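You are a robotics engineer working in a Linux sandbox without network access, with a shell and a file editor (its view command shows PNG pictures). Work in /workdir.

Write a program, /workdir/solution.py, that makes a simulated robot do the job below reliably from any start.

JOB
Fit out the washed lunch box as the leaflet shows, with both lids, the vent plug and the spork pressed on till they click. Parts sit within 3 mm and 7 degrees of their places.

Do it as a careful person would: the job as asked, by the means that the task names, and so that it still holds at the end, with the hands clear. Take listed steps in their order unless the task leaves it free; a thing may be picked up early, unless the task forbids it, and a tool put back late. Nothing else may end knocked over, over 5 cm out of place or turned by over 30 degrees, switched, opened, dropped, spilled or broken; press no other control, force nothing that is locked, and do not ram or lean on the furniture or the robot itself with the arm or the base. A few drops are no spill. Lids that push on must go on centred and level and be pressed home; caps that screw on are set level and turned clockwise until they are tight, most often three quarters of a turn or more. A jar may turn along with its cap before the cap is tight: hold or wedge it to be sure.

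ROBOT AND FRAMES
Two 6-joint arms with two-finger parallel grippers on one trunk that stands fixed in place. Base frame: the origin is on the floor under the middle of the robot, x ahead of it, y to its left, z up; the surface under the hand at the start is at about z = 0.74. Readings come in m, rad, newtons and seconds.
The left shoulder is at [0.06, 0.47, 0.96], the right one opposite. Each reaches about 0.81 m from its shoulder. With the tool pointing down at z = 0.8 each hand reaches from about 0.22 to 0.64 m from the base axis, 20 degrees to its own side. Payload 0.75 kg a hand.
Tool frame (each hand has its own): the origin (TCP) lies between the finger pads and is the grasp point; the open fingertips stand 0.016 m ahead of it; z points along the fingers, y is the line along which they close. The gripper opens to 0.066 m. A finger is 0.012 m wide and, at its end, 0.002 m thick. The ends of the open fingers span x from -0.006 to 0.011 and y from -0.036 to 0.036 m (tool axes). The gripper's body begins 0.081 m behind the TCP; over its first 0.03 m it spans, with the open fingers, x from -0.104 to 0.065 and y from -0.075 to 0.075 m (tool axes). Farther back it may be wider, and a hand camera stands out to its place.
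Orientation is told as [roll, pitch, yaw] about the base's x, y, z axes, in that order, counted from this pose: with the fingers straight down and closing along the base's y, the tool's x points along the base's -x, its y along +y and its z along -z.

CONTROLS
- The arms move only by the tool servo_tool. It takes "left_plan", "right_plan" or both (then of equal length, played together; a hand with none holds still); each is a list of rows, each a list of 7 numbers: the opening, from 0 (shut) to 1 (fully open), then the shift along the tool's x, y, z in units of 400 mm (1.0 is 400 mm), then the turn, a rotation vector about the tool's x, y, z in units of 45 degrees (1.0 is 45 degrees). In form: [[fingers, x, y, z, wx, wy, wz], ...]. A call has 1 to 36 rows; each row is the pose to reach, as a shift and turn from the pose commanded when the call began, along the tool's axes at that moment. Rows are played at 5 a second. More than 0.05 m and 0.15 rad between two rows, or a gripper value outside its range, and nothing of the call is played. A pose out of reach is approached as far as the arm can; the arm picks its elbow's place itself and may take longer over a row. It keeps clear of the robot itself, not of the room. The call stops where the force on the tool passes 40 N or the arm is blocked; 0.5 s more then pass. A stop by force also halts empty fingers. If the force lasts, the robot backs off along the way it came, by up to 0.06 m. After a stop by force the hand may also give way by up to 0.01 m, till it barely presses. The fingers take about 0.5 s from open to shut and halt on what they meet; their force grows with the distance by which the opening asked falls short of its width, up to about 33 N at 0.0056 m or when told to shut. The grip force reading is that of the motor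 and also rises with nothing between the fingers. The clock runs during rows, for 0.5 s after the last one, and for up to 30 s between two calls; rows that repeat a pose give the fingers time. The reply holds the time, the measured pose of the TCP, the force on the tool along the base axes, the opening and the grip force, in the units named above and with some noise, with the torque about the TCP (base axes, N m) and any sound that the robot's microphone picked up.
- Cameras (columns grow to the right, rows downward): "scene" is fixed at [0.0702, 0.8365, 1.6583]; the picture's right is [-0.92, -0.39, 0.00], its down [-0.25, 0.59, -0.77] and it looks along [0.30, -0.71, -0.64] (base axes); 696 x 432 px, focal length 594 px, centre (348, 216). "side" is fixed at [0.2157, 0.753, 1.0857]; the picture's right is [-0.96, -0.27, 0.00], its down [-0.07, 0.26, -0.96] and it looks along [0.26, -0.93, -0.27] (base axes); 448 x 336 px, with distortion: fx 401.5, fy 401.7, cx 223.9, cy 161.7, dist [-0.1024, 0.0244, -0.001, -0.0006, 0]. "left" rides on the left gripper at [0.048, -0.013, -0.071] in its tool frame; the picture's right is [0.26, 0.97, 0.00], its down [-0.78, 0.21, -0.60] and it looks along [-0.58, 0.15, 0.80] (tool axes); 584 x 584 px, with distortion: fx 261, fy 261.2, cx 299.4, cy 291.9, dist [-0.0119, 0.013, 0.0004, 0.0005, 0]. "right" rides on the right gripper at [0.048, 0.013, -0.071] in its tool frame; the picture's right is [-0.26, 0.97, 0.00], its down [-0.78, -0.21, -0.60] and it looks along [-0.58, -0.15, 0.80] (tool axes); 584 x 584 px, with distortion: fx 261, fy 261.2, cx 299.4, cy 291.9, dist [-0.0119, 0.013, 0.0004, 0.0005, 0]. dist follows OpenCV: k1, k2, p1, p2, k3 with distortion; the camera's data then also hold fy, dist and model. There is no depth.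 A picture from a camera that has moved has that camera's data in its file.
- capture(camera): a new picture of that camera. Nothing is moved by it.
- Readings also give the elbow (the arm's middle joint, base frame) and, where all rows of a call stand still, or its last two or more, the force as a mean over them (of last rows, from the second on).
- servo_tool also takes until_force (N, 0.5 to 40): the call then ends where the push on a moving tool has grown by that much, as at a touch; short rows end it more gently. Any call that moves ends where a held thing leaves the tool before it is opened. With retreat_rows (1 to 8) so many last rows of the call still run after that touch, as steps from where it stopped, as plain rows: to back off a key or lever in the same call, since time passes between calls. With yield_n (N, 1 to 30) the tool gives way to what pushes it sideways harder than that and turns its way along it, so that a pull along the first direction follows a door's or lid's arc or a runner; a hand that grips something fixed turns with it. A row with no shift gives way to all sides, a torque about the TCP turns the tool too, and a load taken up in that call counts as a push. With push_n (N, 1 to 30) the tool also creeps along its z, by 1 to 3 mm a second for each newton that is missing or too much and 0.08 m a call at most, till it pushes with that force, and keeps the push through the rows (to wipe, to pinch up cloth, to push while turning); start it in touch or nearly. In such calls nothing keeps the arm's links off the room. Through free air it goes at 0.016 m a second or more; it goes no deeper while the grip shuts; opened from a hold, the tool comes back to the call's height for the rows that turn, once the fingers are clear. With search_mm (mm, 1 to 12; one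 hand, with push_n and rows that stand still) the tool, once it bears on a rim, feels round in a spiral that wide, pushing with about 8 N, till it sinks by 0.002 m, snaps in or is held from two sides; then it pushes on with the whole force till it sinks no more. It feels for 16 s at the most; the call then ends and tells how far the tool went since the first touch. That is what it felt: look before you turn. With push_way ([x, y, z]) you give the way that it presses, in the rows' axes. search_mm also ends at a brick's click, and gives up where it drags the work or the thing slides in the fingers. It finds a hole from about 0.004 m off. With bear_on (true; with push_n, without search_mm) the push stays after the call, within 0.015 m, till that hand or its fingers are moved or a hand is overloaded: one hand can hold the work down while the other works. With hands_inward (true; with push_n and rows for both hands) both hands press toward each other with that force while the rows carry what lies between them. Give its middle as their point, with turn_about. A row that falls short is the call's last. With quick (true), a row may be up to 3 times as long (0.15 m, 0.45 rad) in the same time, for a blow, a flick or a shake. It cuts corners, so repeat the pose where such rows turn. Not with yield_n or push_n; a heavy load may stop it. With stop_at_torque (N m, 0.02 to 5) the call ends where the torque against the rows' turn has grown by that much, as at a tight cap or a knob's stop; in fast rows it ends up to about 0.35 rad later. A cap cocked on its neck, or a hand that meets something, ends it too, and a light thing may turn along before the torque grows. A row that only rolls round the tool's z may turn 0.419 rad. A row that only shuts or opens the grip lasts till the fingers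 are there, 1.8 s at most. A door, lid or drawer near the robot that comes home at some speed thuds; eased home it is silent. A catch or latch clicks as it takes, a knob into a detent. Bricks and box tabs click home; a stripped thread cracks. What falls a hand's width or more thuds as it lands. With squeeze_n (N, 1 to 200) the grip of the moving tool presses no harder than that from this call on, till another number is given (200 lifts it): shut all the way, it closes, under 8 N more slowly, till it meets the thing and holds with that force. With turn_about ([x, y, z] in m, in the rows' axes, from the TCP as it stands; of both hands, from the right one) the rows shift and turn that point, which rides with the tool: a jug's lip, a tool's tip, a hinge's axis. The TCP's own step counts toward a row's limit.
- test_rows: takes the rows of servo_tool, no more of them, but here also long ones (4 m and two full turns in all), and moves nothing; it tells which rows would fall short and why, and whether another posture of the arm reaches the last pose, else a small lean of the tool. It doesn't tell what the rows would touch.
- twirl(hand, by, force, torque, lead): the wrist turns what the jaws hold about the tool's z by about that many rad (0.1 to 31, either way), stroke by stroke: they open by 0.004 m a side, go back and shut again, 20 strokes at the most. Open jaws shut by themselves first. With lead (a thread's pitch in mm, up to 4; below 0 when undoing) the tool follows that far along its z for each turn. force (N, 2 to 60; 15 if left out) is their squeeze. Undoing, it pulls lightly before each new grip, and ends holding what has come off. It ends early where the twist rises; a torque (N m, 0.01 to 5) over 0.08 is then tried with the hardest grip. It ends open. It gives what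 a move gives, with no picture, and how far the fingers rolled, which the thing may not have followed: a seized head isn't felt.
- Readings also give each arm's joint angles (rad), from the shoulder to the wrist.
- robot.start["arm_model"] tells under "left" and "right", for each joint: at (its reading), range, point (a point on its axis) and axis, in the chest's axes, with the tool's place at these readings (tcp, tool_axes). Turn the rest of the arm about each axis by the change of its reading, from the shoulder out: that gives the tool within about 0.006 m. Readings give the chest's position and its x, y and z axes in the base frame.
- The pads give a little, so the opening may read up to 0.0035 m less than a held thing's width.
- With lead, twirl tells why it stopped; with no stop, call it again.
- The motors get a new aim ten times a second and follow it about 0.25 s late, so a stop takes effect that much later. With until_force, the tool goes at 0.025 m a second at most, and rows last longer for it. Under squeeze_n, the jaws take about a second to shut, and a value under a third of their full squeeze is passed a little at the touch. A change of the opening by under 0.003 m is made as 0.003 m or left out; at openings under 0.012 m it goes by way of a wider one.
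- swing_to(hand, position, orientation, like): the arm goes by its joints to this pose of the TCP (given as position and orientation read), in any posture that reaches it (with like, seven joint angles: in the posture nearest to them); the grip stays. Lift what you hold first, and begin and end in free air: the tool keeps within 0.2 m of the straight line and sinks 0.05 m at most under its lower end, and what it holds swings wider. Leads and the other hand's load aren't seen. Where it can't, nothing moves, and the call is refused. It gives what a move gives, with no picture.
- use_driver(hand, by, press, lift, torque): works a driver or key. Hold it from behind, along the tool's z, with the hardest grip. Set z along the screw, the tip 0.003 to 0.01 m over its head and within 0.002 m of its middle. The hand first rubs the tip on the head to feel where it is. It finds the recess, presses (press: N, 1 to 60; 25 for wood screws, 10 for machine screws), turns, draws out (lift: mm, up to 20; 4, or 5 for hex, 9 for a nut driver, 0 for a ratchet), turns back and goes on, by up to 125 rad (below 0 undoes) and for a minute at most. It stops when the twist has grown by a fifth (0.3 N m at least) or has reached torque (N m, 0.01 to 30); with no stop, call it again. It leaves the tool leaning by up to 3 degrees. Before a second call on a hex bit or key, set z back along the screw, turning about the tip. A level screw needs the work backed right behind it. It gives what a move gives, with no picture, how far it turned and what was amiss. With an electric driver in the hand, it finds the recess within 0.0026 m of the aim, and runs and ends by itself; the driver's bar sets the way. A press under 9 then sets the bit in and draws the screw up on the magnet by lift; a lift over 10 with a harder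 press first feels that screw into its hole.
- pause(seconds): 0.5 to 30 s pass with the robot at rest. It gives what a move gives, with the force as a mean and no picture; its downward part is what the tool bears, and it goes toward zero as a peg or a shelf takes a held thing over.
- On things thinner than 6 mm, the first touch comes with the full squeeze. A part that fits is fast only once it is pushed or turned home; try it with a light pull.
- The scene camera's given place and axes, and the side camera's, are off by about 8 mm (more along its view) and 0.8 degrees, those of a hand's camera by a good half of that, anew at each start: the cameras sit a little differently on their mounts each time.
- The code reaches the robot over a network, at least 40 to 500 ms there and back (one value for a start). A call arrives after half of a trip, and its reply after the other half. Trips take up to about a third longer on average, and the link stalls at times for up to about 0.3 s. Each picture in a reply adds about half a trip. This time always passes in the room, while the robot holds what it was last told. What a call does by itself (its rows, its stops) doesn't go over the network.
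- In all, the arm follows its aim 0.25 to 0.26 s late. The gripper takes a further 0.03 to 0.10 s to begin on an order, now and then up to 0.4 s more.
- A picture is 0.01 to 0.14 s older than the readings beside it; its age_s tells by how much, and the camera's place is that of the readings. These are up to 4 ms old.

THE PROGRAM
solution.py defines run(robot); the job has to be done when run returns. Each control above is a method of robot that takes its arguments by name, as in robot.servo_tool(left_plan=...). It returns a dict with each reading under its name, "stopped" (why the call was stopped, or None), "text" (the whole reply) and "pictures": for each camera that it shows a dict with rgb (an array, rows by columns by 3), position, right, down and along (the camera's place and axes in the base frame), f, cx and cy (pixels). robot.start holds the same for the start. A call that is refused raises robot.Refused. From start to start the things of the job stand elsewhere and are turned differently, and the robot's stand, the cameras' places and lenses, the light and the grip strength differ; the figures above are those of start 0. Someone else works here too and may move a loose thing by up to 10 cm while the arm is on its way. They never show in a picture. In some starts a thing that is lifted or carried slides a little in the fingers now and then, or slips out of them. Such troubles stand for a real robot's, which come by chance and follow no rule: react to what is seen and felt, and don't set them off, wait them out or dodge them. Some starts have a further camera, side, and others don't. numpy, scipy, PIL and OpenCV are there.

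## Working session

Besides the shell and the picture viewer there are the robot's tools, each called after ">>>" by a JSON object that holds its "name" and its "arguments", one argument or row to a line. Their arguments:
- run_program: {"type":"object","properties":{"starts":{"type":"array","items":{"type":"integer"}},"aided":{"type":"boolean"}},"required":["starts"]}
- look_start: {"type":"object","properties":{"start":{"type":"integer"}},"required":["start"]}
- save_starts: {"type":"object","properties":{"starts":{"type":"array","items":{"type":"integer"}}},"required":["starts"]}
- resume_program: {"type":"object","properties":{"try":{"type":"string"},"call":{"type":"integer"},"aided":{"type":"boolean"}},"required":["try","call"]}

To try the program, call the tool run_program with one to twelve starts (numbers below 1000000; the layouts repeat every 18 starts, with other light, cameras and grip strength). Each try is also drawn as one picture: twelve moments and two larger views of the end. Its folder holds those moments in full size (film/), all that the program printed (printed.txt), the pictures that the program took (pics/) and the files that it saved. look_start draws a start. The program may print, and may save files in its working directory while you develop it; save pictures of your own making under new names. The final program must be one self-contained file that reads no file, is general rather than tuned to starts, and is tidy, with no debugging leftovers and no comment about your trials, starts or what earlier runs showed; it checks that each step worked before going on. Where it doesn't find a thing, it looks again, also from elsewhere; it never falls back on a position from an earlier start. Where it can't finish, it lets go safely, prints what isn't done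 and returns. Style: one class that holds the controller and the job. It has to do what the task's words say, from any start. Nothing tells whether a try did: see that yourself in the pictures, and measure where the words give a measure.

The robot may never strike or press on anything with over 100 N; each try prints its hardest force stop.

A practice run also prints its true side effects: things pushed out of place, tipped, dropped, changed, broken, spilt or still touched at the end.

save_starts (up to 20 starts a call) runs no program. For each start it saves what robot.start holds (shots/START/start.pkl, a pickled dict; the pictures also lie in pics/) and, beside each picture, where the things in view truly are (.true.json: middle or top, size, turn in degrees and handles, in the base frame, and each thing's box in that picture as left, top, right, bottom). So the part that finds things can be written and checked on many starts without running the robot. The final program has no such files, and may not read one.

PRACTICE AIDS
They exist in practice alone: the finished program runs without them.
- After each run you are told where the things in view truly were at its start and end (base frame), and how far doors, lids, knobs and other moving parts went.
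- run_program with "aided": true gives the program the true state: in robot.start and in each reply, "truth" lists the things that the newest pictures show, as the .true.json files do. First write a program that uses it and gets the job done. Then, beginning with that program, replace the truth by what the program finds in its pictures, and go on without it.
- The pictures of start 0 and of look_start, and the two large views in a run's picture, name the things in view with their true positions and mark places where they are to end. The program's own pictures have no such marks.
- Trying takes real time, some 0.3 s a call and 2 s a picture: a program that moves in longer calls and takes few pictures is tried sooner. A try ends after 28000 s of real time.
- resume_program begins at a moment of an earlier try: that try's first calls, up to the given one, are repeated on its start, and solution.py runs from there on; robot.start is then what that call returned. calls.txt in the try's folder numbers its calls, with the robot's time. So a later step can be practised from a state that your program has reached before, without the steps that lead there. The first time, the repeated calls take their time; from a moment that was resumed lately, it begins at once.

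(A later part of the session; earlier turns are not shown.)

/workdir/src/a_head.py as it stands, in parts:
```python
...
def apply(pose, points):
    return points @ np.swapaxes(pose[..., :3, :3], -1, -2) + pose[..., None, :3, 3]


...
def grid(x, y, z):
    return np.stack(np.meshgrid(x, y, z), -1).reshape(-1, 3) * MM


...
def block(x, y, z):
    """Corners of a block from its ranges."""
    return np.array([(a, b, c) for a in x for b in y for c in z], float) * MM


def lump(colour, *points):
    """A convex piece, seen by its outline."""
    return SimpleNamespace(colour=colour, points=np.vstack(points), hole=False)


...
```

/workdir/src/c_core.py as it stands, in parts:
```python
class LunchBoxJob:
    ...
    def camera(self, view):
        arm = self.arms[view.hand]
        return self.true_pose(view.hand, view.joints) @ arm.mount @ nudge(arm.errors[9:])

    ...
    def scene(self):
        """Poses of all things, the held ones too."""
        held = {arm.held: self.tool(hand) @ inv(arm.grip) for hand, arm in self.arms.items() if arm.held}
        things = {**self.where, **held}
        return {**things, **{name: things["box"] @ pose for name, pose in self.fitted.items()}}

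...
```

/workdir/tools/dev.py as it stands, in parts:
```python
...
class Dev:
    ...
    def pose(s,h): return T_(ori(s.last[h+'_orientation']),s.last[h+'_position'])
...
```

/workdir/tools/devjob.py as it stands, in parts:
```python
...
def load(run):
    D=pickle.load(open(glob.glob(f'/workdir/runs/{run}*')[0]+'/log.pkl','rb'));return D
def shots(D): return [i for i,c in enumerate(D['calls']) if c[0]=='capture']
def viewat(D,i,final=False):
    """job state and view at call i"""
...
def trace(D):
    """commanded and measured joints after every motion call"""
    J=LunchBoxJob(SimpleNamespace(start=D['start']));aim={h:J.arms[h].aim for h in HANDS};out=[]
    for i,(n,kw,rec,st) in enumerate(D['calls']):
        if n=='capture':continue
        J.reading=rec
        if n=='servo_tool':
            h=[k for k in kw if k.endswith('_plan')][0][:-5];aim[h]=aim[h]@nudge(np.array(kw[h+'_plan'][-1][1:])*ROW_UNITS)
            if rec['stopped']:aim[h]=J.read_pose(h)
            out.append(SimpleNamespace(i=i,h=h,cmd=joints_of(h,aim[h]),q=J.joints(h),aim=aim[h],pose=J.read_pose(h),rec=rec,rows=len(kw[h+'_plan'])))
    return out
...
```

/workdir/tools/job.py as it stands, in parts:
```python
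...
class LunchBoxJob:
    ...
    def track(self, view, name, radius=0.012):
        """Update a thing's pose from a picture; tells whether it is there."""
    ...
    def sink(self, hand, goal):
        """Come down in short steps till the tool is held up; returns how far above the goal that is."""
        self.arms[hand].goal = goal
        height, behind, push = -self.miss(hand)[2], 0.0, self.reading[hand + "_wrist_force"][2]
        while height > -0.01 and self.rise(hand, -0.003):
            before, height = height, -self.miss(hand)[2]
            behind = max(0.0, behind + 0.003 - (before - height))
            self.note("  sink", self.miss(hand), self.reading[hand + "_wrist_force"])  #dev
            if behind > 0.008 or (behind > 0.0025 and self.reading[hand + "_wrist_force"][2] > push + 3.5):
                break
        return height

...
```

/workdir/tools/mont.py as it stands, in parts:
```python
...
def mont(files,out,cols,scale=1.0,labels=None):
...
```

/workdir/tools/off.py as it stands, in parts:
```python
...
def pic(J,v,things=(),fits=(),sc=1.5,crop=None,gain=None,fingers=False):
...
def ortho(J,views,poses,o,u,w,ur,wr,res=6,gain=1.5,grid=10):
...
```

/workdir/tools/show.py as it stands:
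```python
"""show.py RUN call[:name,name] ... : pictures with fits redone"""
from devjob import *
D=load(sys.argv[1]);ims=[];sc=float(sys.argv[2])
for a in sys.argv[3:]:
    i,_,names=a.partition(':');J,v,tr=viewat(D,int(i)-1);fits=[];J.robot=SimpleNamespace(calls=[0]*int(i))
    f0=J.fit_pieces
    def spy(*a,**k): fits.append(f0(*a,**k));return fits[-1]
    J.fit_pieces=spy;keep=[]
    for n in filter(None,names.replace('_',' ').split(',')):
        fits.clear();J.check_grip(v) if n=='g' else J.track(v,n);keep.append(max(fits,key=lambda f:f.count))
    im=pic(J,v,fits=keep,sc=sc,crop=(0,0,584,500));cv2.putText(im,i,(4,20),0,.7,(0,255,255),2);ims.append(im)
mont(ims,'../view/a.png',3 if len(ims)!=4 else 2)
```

```bash
cd /workdir; grep -v "settle\|track\|grip " runs/013_start15/full.txt | sed -n '141,160p' | cut -c1-140; grep "^\[\(17[0-9]\|180\|31[0-9]\|32.\|33.\|340\|35.\|36.\|37.\|38.\)\] \(track\|grip\)" runs/013_start15/full.txt | cut -c1-120; cd tools; python show.py 013 1.1 167:long_divider 180:g 223:g,box 317:g 340:g,box 388:g,lid >/dev/null
```

```text
[401]   press [-4.1  6.7  3.4 -0.8  0.9  1.7] [2.1, -0.1, 33.1] 
[402]   press [-4.   7.3  3.5 -0.7  0.9  1.8] [3.1, -0.2, 34.0] 
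[403]   press [-4.1  7.8  3.7 -0.7  0.8  1.8] [3.1, -1.0, 33.7] 
[404]   press [-4.3  8.5  4.  -0.6  0.8  1.9] [3.1, -0.3, 36.4] 
[404] clicked False
[407] left at [ 1.4 -9.5 -3.9  0.3 -0.9 -1.9]
TRUE plug [21.  73.7 66. ] 55 tilt 12 [0.806, 0.83]
MARK plug 409
Traceback (most recent call last):
  File "/workdir/tools/devjob.py", line 29, in devrun
    try: body(J,T)
         ~~~~^^^^^
  File "solution.py", line 8, in body
    J.inspect(n);p=J.plan(n,J.seat_pose(n),SEATS[n].stops[0],J.picks(n));print('=====',n,p.hand,p.cost,np.degrees(np.arcsin(p.grip[2,0])))
    ~~~~~~~~~^^^
  File "/workdir/tools/job.py", line 1204, in inspect
    target = self.where[name][:3, 3]
             ~~~~~~~~~~^^^^^^
KeyError: 'spork'
[171] track long divider 134 0.79 [ 0.3  0.3 -0.3  0.6 -0.2 -0. ] [0.1 0.1 0.3 0.1 0.2 0.1]
[180] grip long divider 105 0.91 [ 0.8  2.9 -0.6  0.   0.2 -0.1] [0.1 0.1 0.2 0.1 0.2 0.1]
[311] track lid 436 0.81 [-0.2  0.2 -0.  -0.1 -0.1  0. ] [0.1 0.  0.1 0.1 0.1 0.1]
[317] grip lid 332 0.89 [-0.6  0.2 -1.2 -0.   0.3  0.2] [0.1 0.  0.1 0.1 0.1 0.1]
[319] grip lid 277 0.75 [ 0.   0.1  0.   0.  -0.1 -0.2] [0.1 0.  0.1 0.1 0.1 0.1]
[319] track box 0 0.0 [-0.   0.  -0.9  0.   0.3  0. ] [10.  10.   0.7  0.3  0.3 10. ]
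[333] grip lid 292 0.77 [ 0.1  0.1 -0.1 -0.3  0.1 -0.1] [0.1 0.  0.1 0.1 0.1 0.1]
[333] track box 0 0.0 [-0.   0.  -0.9  0.   0.3  0. ] [10.  10.   0.7  0.3  0.3 10. ]
[340] grip lid 271 0.71 [-0. -0.  0. -0. -0.  0.] [0.1 0.  0.1 0.1 0.1 0.1]
[340] track box 0 0.0 [-0.   0.  -0.9  0.   0.3  0. ] [10.  10.   0.7  0.3  0.3 10. ]
[358] track plug 45 0.94 [ 0.3  2.2 -0.2 -0.1 -0.1  4.3] [0.3 0.2 0.6 0.3 0.3 3.9]
[362] track plug 51 0.89 [  0.1  -0.1   0.2   0.1  -0.1 -13.7] [0.4 0.1 0.4 0.3 0.3 4.8]
[382] grip plug 23 0.92 [-0.1  0.2  0.7  0.1 -3.4  0.1] [0.3 0.1 0.6 0.9 1.8 1.4]
[384] grip plug 27 0.71 [-0.2  0.   0.5  0.1 -1.3 -0.1] [0.2 0.1 0.5 0.9 1.5 1.4]
[384] track lid 610 0.83 [-1.5 -2.1  6.2 -0.5 -0.1  0.3] [0.1 0.  0.1 0.1 0.1 0.1]
[388] grip plug 26 0.68 [ 0.1  0.  -0.2  0.   0.3 -0. ] [0.2 0.1 0.6 0.9 1.6 1.4]
[388] track lid 604 0.76 [ 0.1 -0.   0.4 -0.  -0.1  0.2] [0.1 0.1 0.1 0.1 0.1 0.1]Traceback (most recent call last):
  File "/workdir/tools/show.py", line 5, in <module>
    i,_,names=a.partition(':');J,v,tr=viewat(D,int(i)-1);fits=[];J.robot=SimpleNamespace(calls=[0]*int(i))
                                      ~~~~~~^^^^^^^^^^^^
  File "/workdir/tools/devjob.py", line 46, in viewat
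    J=LunchBoxJob(SimpleNamespace(start=D['start']));n,kw,rec,st=D['calls'][i];st=pickle.loads(st)
                                                                                  ~~~~~~~~~~~~^^^^
TypeError: a bytes-like object is required, not 'NoneType'
```

```bash
cd /workdir/tools; head -2 ../runs/013_start15/full.txt; python - <<'E'
s=open('show.py').read()
s=s.replace("J,v,tr=viewat(D,int(i)-1)","i=str(min(k+1 for k in shots(D) if k+1>=int(i)));J,v,tr=viewat(D,int(i)-1)")
open('show.py','w').write(s)
E
python show.py 013 1.1 167:long_divider 180:g 233:g,box 317:g 340:g,box 388:g,lid >/dev/null
```

```text
  box [-0.  0.  0.] yaw 0.0;  pot [-1.1  0.8  0.7] yaw 0.0;  pot lid [-0.3 -0.2 -0.1] yaw 0.0;  long divider [-1.6  3.4  0.2] yaw -0.1;  short divider [-1.2  0.7  0.1] yaw -0.0;  ice pack [-0.1 -0.2 -1.4] yaw -0.1;  lid [-3.5 -2.2  0. ] yaw -0.5;  plug [ 2.5  0.4 -0. ] yaw 0.0;  MISSING spork
  rack [-1.4  1.4 -0.3] yaw -0.3;
```

View /workdir/view/a.png

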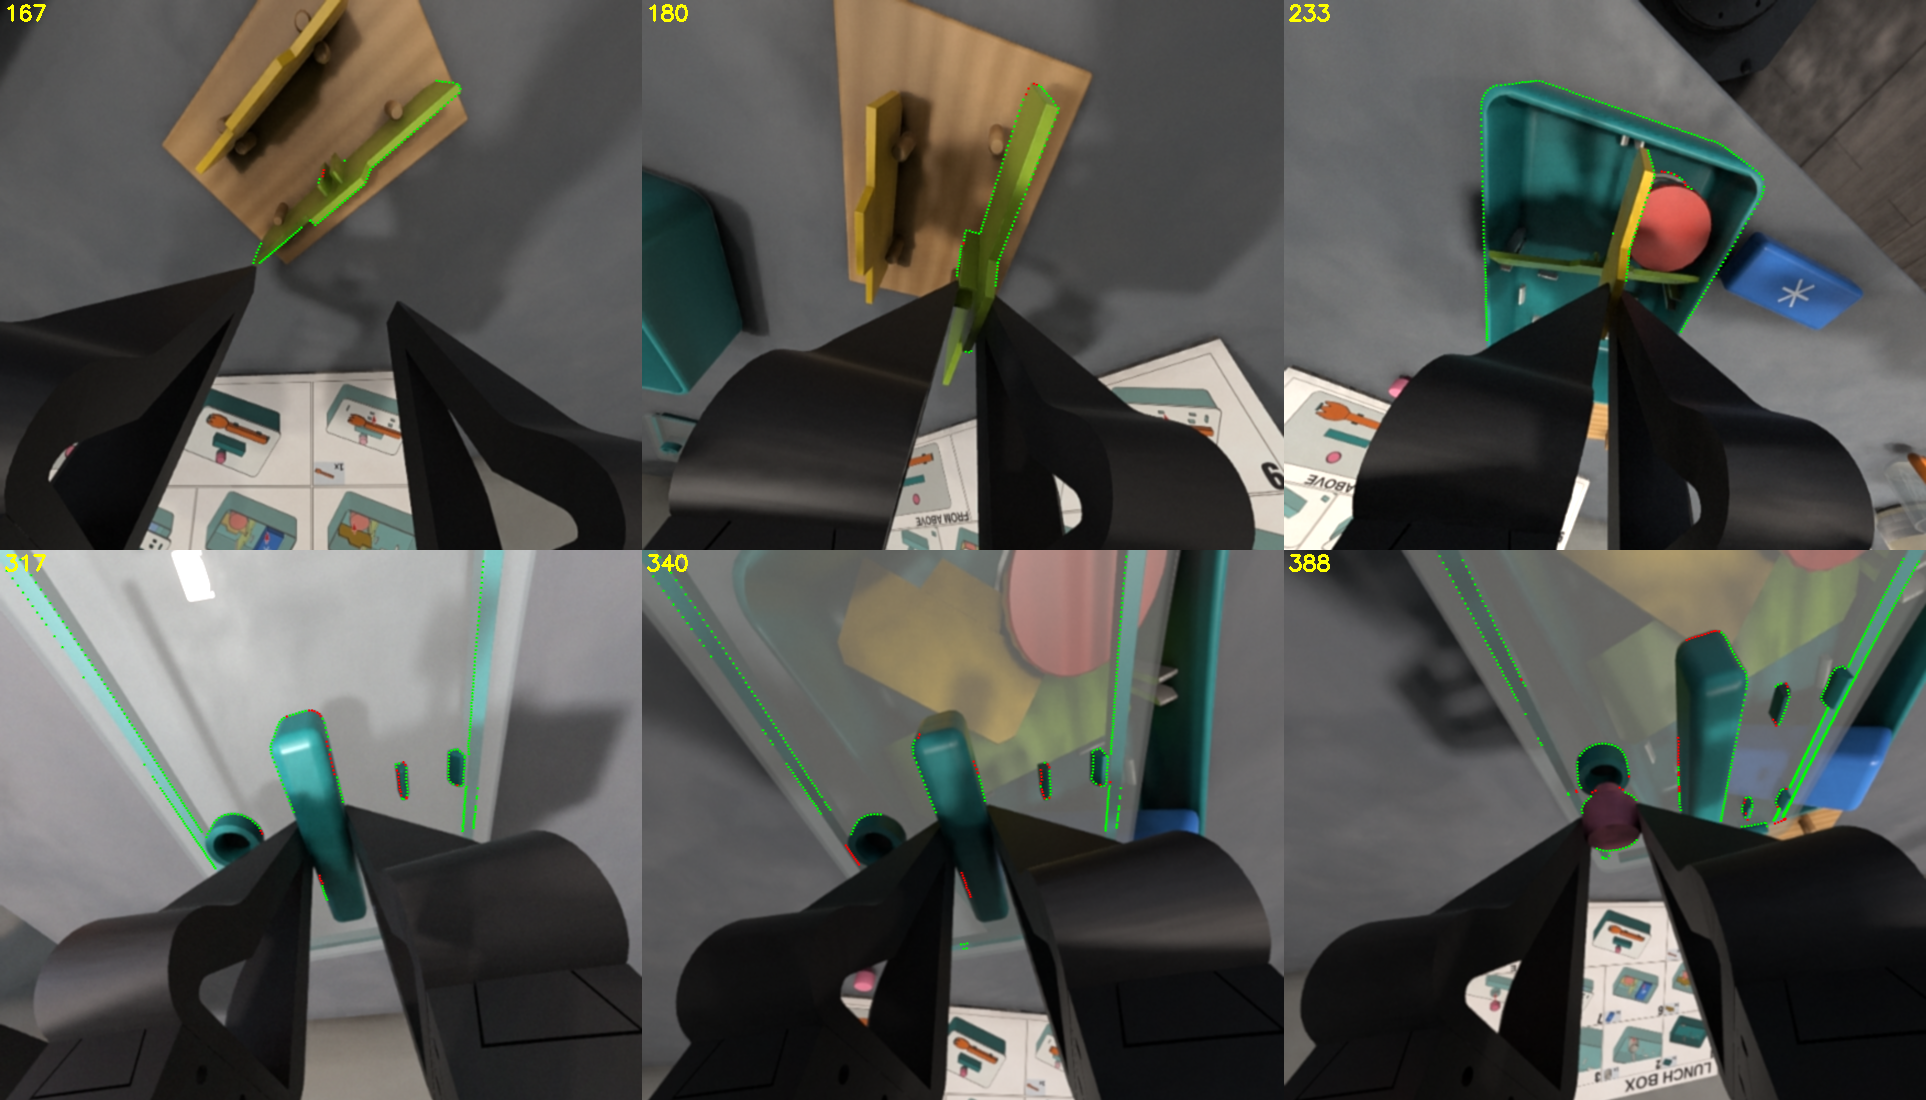

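```bash
cd /workdir/tools; cat > t9.py <<'E'
from devjob import *
import matplotlib;matplotlib.use('Agg');import matplotlib.pyplot as P
D=load('013');tr=trace(D);R=[]
for a,b in zip(tr,tr[1:]):
    if a.h==b.h and abs(b.rec[b.h+'_wrist_force'][2])<3.2 and b.i>45 and norm(b.pose[:2,3]-SHOULDER[b.h][:2])>.45: R.append(np.r_[b.cmd-a.cmd,b.q-a.q,b.q-b.cmd,a.q-a.cmd,b.h=='left']*1e3)
R=np.array(R);f,ax=P.subplots(2,3,figsize=(15,8))
for k,j in enumerate((1,2,4)):
    ax[0,k].scatter(R[:,6+j],R[:,12+j],c=R[:,24],s=12,cmap='coolwarm');ax[0,k].set_xscale('symlog',linthresh=10);ax[0,k].set_title(f'lag vs travel j{j}');ax[0,k].grid()
    m=abs(R[:,j])<12;ax[1,k].scatter(R[m,18+j]-R[m,j],R[m,6+j],c=R[m,24],s=12,cmap='coolwarm');ax[1,k].set_title('travel vs (old q - new cmd), small steps');ax[1,k].grid()
P.tight_layout();P.savefig('../view/a.png',dpi=80)
from meas import *
V=[];Ps=[]
for i in [k for k in shots(D) if 85<k<150]:
    J,v,_=viewat(D,i);J.robot=SimpleNamespace(calls=[])
    if v.hand=='left' and norm(J.camera(v)[:2,3]-J.where['box'][:2,3])<.13 and J.track(v,'box'): V.append(v);Ps.append(J.where['box']);print(i+1,apply(inv(Ps[-1]),J.camera(v)[None,:3,3])/MM)
E
python t9.py | grep -v track
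```

```text
Traceback (most recent call last):
  File "/workdir/tools/t9.py", line 2, in <module>
    import matplotlib;matplotlib.use('Agg');import matplotlib.pyplot as P
    ^^^^^^^^^^^^^^^^^
ModuleNotFoundError: No module named 'matplotlib'
```

View /workdir/view/a.png

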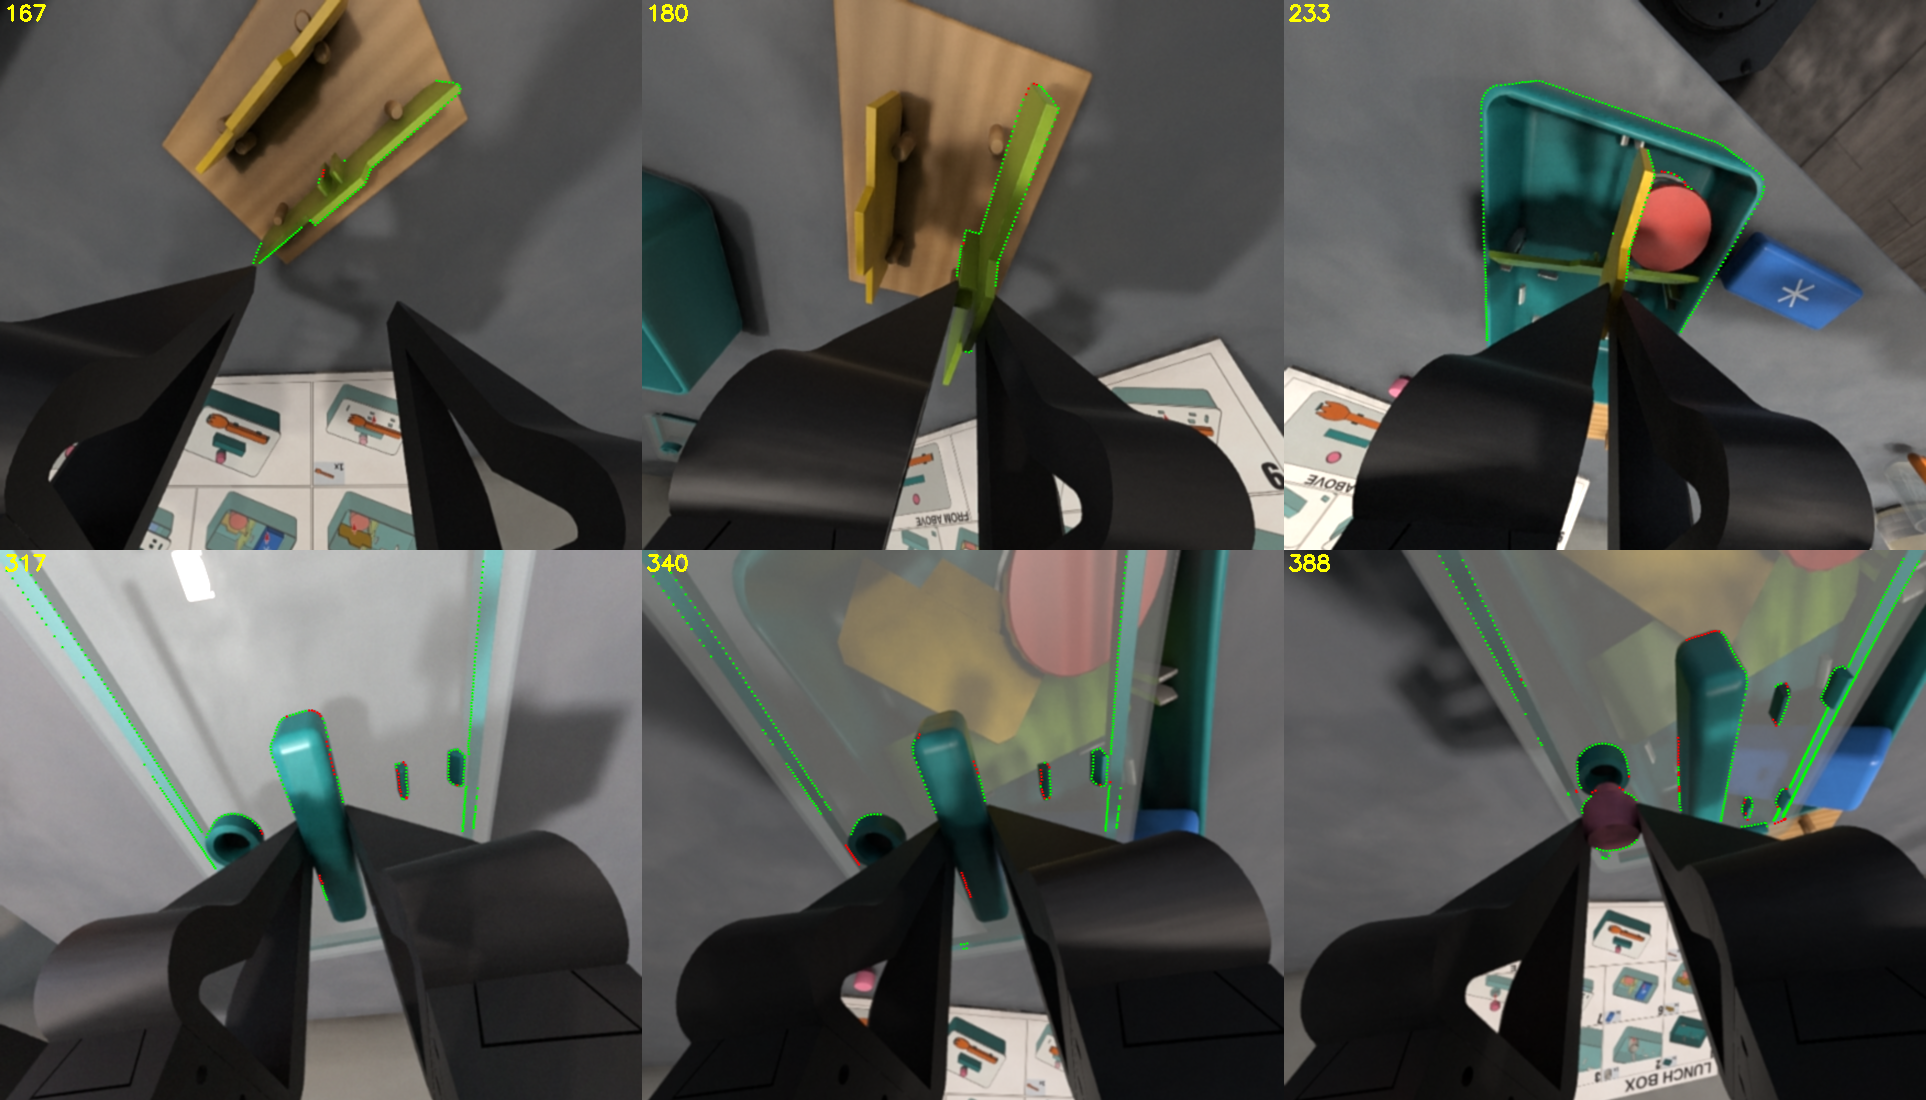

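```bash
cd /workdir/tools; cat > t9.py <<'E'
from devjob import *
D=load('013');tr=trace(D);R=[]
for a,b in zip(tr,tr[1:]):
    if a.h==b.h and abs(b.rec[b.h+'_wrist_force'][2])<3.2 and b.i>45 and norm(b.pose[:2,3]-SHOULDER[b.h][:2])>.45: R.append(np.r_[b.cmd-a.cmd,b.q-a.q,b.q-b.cmd,a.q-a.cmd,b.pose[2,3]-a.pose[2,3]]*1e3)
R=np.array(R)
for j in (1,2,4,0):
    print('joint',j,end=' ')
    for lo,hi in ((-3000,-60),(-60,-15),(-15,-3),(3,15),(15,60),(60,3000)):
        m=(R[:,6+j]>lo)&(R[:,6+j]<=hi);l=R[m,12+j]
        print('| %d..%d n%d %.0f±%.0f'%(lo,hi,m.sum(),l.mean(),l.std()) if m.any() else '',end='')
    print()
m=(abs(R[:,1])<.5);print('settle steps: dz by shoulder lag before');
for lo,hi in ((-9,4),(4,8),(8,12),(12,18),(18,30),(30,60)):
    k=m&(R[:,19]>lo)&(R[:,19]<=hi);print(lo,hi,k.sum(),R[k,24].mean().round(1),R[k,24].min(initial=0).round(1))
print([(int(r[19]),int(r[1]),int(r[7])) for r in R if r[1]>6][:70])
from meas import *
V=[];Ps=[]
for i in [k for k in shots(D) if 80<k<200]:
    J,v,_=viewat(D,i);J.robot=SimpleNamespace(calls=[])
    if v.hand=='left' and norm(J.camera(v)[:2,3]-J.where['box'][:2,3])<.13 and J.track(v,'box'): V.append(v);Ps.append(J.where['box']);print(i+1,apply(inv(Ps[-1]),J.camera(v)[None,:3,3])/MM,end='')
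ims=[]
for v,P in list(zip(V,Ps))[-1:]+list(zip(V,Ps))[1:2]+list(zip(V,Ps))[4:5]:
    for y in (-56.5,56.5): ims.append(ortho(J,[v],[P],(0,y*.93,0),(1,0,0),(0,0,1),(-12,28),(0,64),7,2,5))
mont(ims,'../view/a.png',6)
E
python t9.py | grep -v "^\[0\] track" | cut -c1-900
```

```text
Traceback (most recent call last):
  File "/workdir/tools/t9.py", line 2, in <module>
    D=load('013');tr=trace(D);R=[]
                     ~~~~~^^^
  File "/workdir/tools/devjob.py", line 60, in trace
    h=[k for k in kw if k.endswith('_plan')][0][:-5];aim[h]=aim[h]@nudge(np.array(kw[h+'_plan'][-1][1:])*ROW_UNITS)
                                                            ~~~~~~^~~~~~~~~~~~~~~~~~~~~~~~~~~~~~~~~~~~~~~~~~~~~~~~~
ValueError: matmul: Input operand 1 has a mismatch in its core dimension 0, with gufunc signature (n?,k),(k,m?)->(n?,m?) (size 4 is different from 6)
```

```bash
cd /workdir/tools; sed -i 's/aim={h:J.arms\[h\].aim for h in HANDS}/aim={h:J.read_pose(h) for h in HANDS}/' devjob.py; python t9.py | sed 's/\[0\] track.*//' | cut -c1-1100
```

```text
joint 1 | -3000..-60 n13 32±11| -60..-15 n9 38±4| -15..-3 n3 18±11| 3..15 n36 5±6| 15..60 n19 6±4| 60..3000 n14 4±7
joint 2 | -3000..-60 n11 10±12| -60..-15 n9 15±6| -15..-3 n14 8±8| 3..15 n33 4±6| 15..60 n13 2±7| 60..3000 n11 8±7
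joint 4 | -3000..-60 n13 -2±5| -60..-15 n21 3±5| -15..-3 n54 2±4| 3..15 n20 2±5| 15..60 n4 2±4| 60..3000 n22 -2±7
joint 0 | -3000..-60 n5 -1±2| -60..-15 n1 -2±0| -15..-3 n11 3±5| 3..15 n6 -3±2| 15..60 n6 0±3| 60..3000 n6 3±3
settle steps: dz by shoulder lag before
-9 4 16 -0.4 -2.3
4 8 19 -0.9 -3.0
8 12 36 -0.4 -2.1
12 18 26 -0.3 -2.0
18 30 8 0.9 0.0
30 60 6 -0.0 -1.0
[(6, 97, 93), (2, 20, 23), (6, 29, 29), (43, 152, 111), (22, 480, 459), (3, 29, 36), (11, 78, 75), (14, 13, 1), (36, 202, 170), (4, 17, 21), (8, 36, 34), (34, 39, 14), (9, 17, 18), (10, 63, 57), (11, 31, 25), (8, 7, 9), (32, 268, 241), (33, 91, 62), (3, 15, 17), (5, 24, 30), (36, 55, 25), (36, 43, 13), (32, 332, 318), (32, 93, 61), (0, 12, 14), (3, 20, 25), (42, 24, -9), (9, 9, 4), (14, 10, 3), (10, 7, 4), (33, 374, 340), (0, 45, 36), (-7, 10, 10), (-7, 71, 62), (32, 276, 255), (33, 40, 15), (42, 222, 186), (43, 161, 118), (0, 18, 17), (8, 30, 29), (7, 23, 24), (35, 68, 39)]

84 [[ 63.4 -76.3 206.9]]
89 [[ 60.  -77.2 179.6]]
100 [[ 61.4 -76.9 122.1]]
117 [[ 61.4 -81.8 157.9]]
132 [[ 75.5 -79.7 206.8]]
143 [[ 75.3 -74.7 153.7]]
146 [[ 75.1 -74.3 135.3]]
164 [[ 70.3 -78.6 153.6]]
182 [[ 20.5 -61.1 200. ]]
195 [[ 23.4 -64.4 171.6]]
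198 [[ 23.7 -65.5 175.3]]
```

View /workdir/view/a.png

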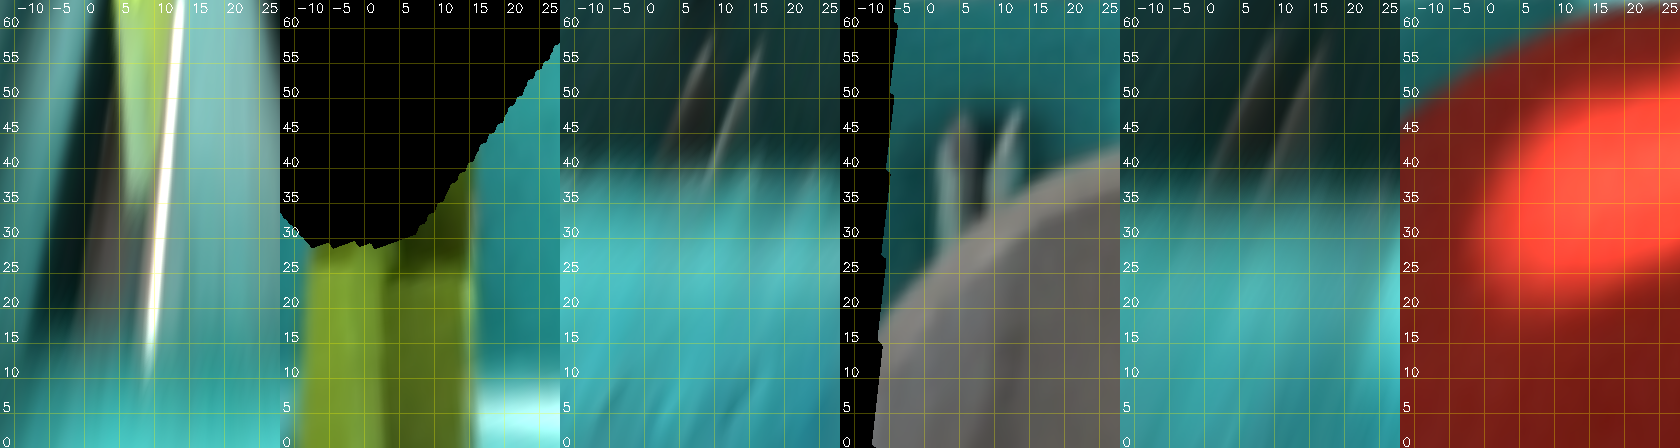

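```bash
cd /workdir/tools; sed -n '/^\[9[0-9]\]/p;/^\[18[0-9]\]/p;/^\[19[0-9]\]/p;/^\[17[2-9]\]/p' ../runs/013_start15/full.txt | cut -c1-110; python - <<'E'
from devjob import *
D=load('013');tr=trace(D)
for a,b in ((171,178),(89,100)):
    T=[t for t in tr if a<=t.i+1<=b];q0=T[0].q;p0=T[0].pose
    for t in T: print(t.i+1,t.rows,((t.cmd-q0)*1e3).round().astype(int),((t.q-t.cmd)*1e3).round().astype(int),np.array2string((t.pose[:3,3]-p0[:3,3])*1e3,precision=1),t.rec[t.h+'_wrist_force'][2])
E
```

```text
[99]   settle 9 [ 0.3  0.6  6.7 -0.2 -0.3  0.1]
[172]   settle 0 [ 0.1 -1.  -0.  -0.  -0.7  0. ]
[177]   settle 4 [ 0.7  0.5  4.8 -0.1 -0.6  0.2]
[178] closed 8.1 [ 0.8  1.7  5.1  0.2 -0.6  0.2] 32.2
[179] lifted 8.1 [ 3.6  1.   7.8  0.1 -1.   0.4]
[180] grip long divider 105 0.91 [ 0.8  2.9 -0.6  0.   0.2 -0.1] [0.1 0.1 0.2 0.1 0.2 0.1]
[182] grip long divider 51 0.8 [-0.9  0.2  0.8 -0.1 -1.9  0.5] [0.1 0.1 0.3 0.2 0.5 0.2]
[182] track box 320 0.97 [ 4.1 -0.5 -0.2  0.   0.   0.7] [0.1 0.1 0.1 0.1 0.1 0. ]
[183]   settle 1 [ -1.    0.3 -23.7   1.4   0.2   0.7]
[194]   settle 9 [ 0.7 -0.8  4.4  1.1 -0.1  0.1]
[195] grip long divider 66 0.62 [-0.1  0.4  1.2 -0.1  2.9 -0.6] [0.1 0.1 0.4 0.1 0.4 0.1]
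[195] track box 287 0.81 [-0.3  0.1  0.3 -0.1  0.   0. ] [0.  0.  0.1 0.1 0.1 0. ]
[195] line up 62.0 [ 1.2 -2.3  5.7 -1.6 -0.9 -0.4]
[197]   settle 0 [ 0.   0.1 -0.4  0.   0.2 -0. ]
[198] grip long divider 30 0.3 [-2.1  0.4 -0.2 -1.   0.6 -0.4] [0.7 0.5 1.8 0.7 1.3 0.3]
[198] track box 283 0.93 [-0.1 -0.2 -0.2 -0.  -0.  -0. ] [0.  0.1 0.1 0.1 0.1 0.1]
[198] line up 62.0 [ 0.   0.3 -0.6  0.1  0.2 -0. ]
[198]   settle 0 [ 0.   0.3 -0.6  0.1  0.2 -0. ]
[199]   sink [ -0.4   1.  -59.8   0.1   0.3   0. ] [0.2, 0.3, 2.3]
172 2 [ 1 -6 -2 -2 -7  1] [-1  6  2  2  7 -1] [0. 0. 0.] 1.7
173 3 [  1  19  11  -4 -45   6] [-1 11 -6  4 10 -3] [  0.8  -0.5 -18.2] 1.7
174 2 [ -1  19  11  -5 -44   5] [ 1 10 -2  4  7 -2] [  0.2   0.2 -19.1] 1.0
175 2 [ -3  19  11  -5 -46   4] [ 3 10 -1  5  9 -2] [  0.1   0.2 -19.4] 1.4
176 2 [ -5  19  11  -6 -49   4] [ 4 14 -1  5 11 -2] [ -0.5  -0.1 -21.5] 0.2
177 2 [ -6  19  11  -6 -54   4] [ 2 13  6  5  3  0] [ -0.8  -1.7 -22.8] 0.5
178 2 [ -6  19  11  -6 -54   4] [ 2 14  5  1  0  2] [ -0.9  -2.8 -23.1] 1.1
90 7 [ 1 -9  0 -2 -4  4] [-1  9  0  2  4 -4] [0. 0. 0.] 1.3
91 2 [  0  -9   0  -2 -12   6] [ 1 10  1  4  7 -5] [ 0.6 -0.2 -1. ] 0.5
92 2 [ -3  -9   0  -3 -18   7] [ 3 13  1  2  7  1] [ 0.5 -1.1 -2.4] 0.4
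93 2 [ -4  -9   0  -4 -20   4] [ 4 14  0  1  3  4] [ 0.8 -2.7 -2.7] 0.3
94 2 [ -4  -9   0  -4 -15   2] [  5  12  11   2 -10   5] [ 0.1 -0.9 -4.7] 0.0
95 2 [ -5  -9   0  -5 -18   0] [ 3 13  8  3 -4  4] [-1.1 -1.5 -4.6] 0.4
96 2 [ -4  -9   0  -4 -21   0] [ 2 13  8  2  0  5] [-1.1 -1.5 -4.6] 0.6
97 2 [ -3  -9   0  -3 -25  -1] [ 0 14  7  4 -1 -5] [-0.2 -2.3 -4.8] 0.6
98 2 [ -3  -9   0  -2 -23   5] [ 1 13  9 -2 -5  0] [-0.7 -2.5 -4.9] -0.9
99 2 [ -2  -9   0   0 -21   5] [-1 14  8  0 -5 -1] [-0.5 -2.3 -4.9] -0.1
```

```bash
cd /workdir/tools; cat > t10.py <<'E'
from devjob import *
D=load('013');ims=[]
for i in (182,198,209):
    J,v,tr=viewat(D,i-1);J.robot=SimpleNamespace(calls=[]);J.fitted.pop('long divider',None);J.track(v,'box');B=J.where['box']
    g=[lump('teal',block((x,),(y*52,y*56.5),(4,45))) for x in(5.9,10.1) for y in(-1,1)]
    th=[(g,B)]+([('long divider',J.scene()['long divider'])] if i<200 else [])
    ims.append(pic(J,v,th,sc=2.2,crop=(170,20,460,380)))
    print(i,apply(inv(B),J.camera(v)[None,:3,3])/MM,[ (t['centre'],t['yaw'],t['size']) for t in tr if t['name'] in('long divider','lunch box')])
mont(ims,'../view/a.png',3)
E
python t10.py | grep -v track
```

```text
182 [[ 20.5 -61.1 200. ]] [([0.364, 0.001, 0.77], -163.0, [0.186, 0.118, 0.06]), ([0.356, -0.004, 0.855], -74.0, [0.111, 0.009, 0.048])]
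198 [[ 23.7 -65.5 175.3]] [([0.364, 0.001, 0.77], -163.0, [0.186, 0.118, 0.06]), ([0.35, -0.003, 0.826], -73.0, [0.111, 0.009, 0.048])]
209 [[ 23.4 -68.1 200.6]] [([0.364, 0.0, 0.77], -163.0, [0.186, 0.118, 0.06]), ([0.351, -0.004, 0.808], -73.0, [0.111, 0.009, 0.048])]
```

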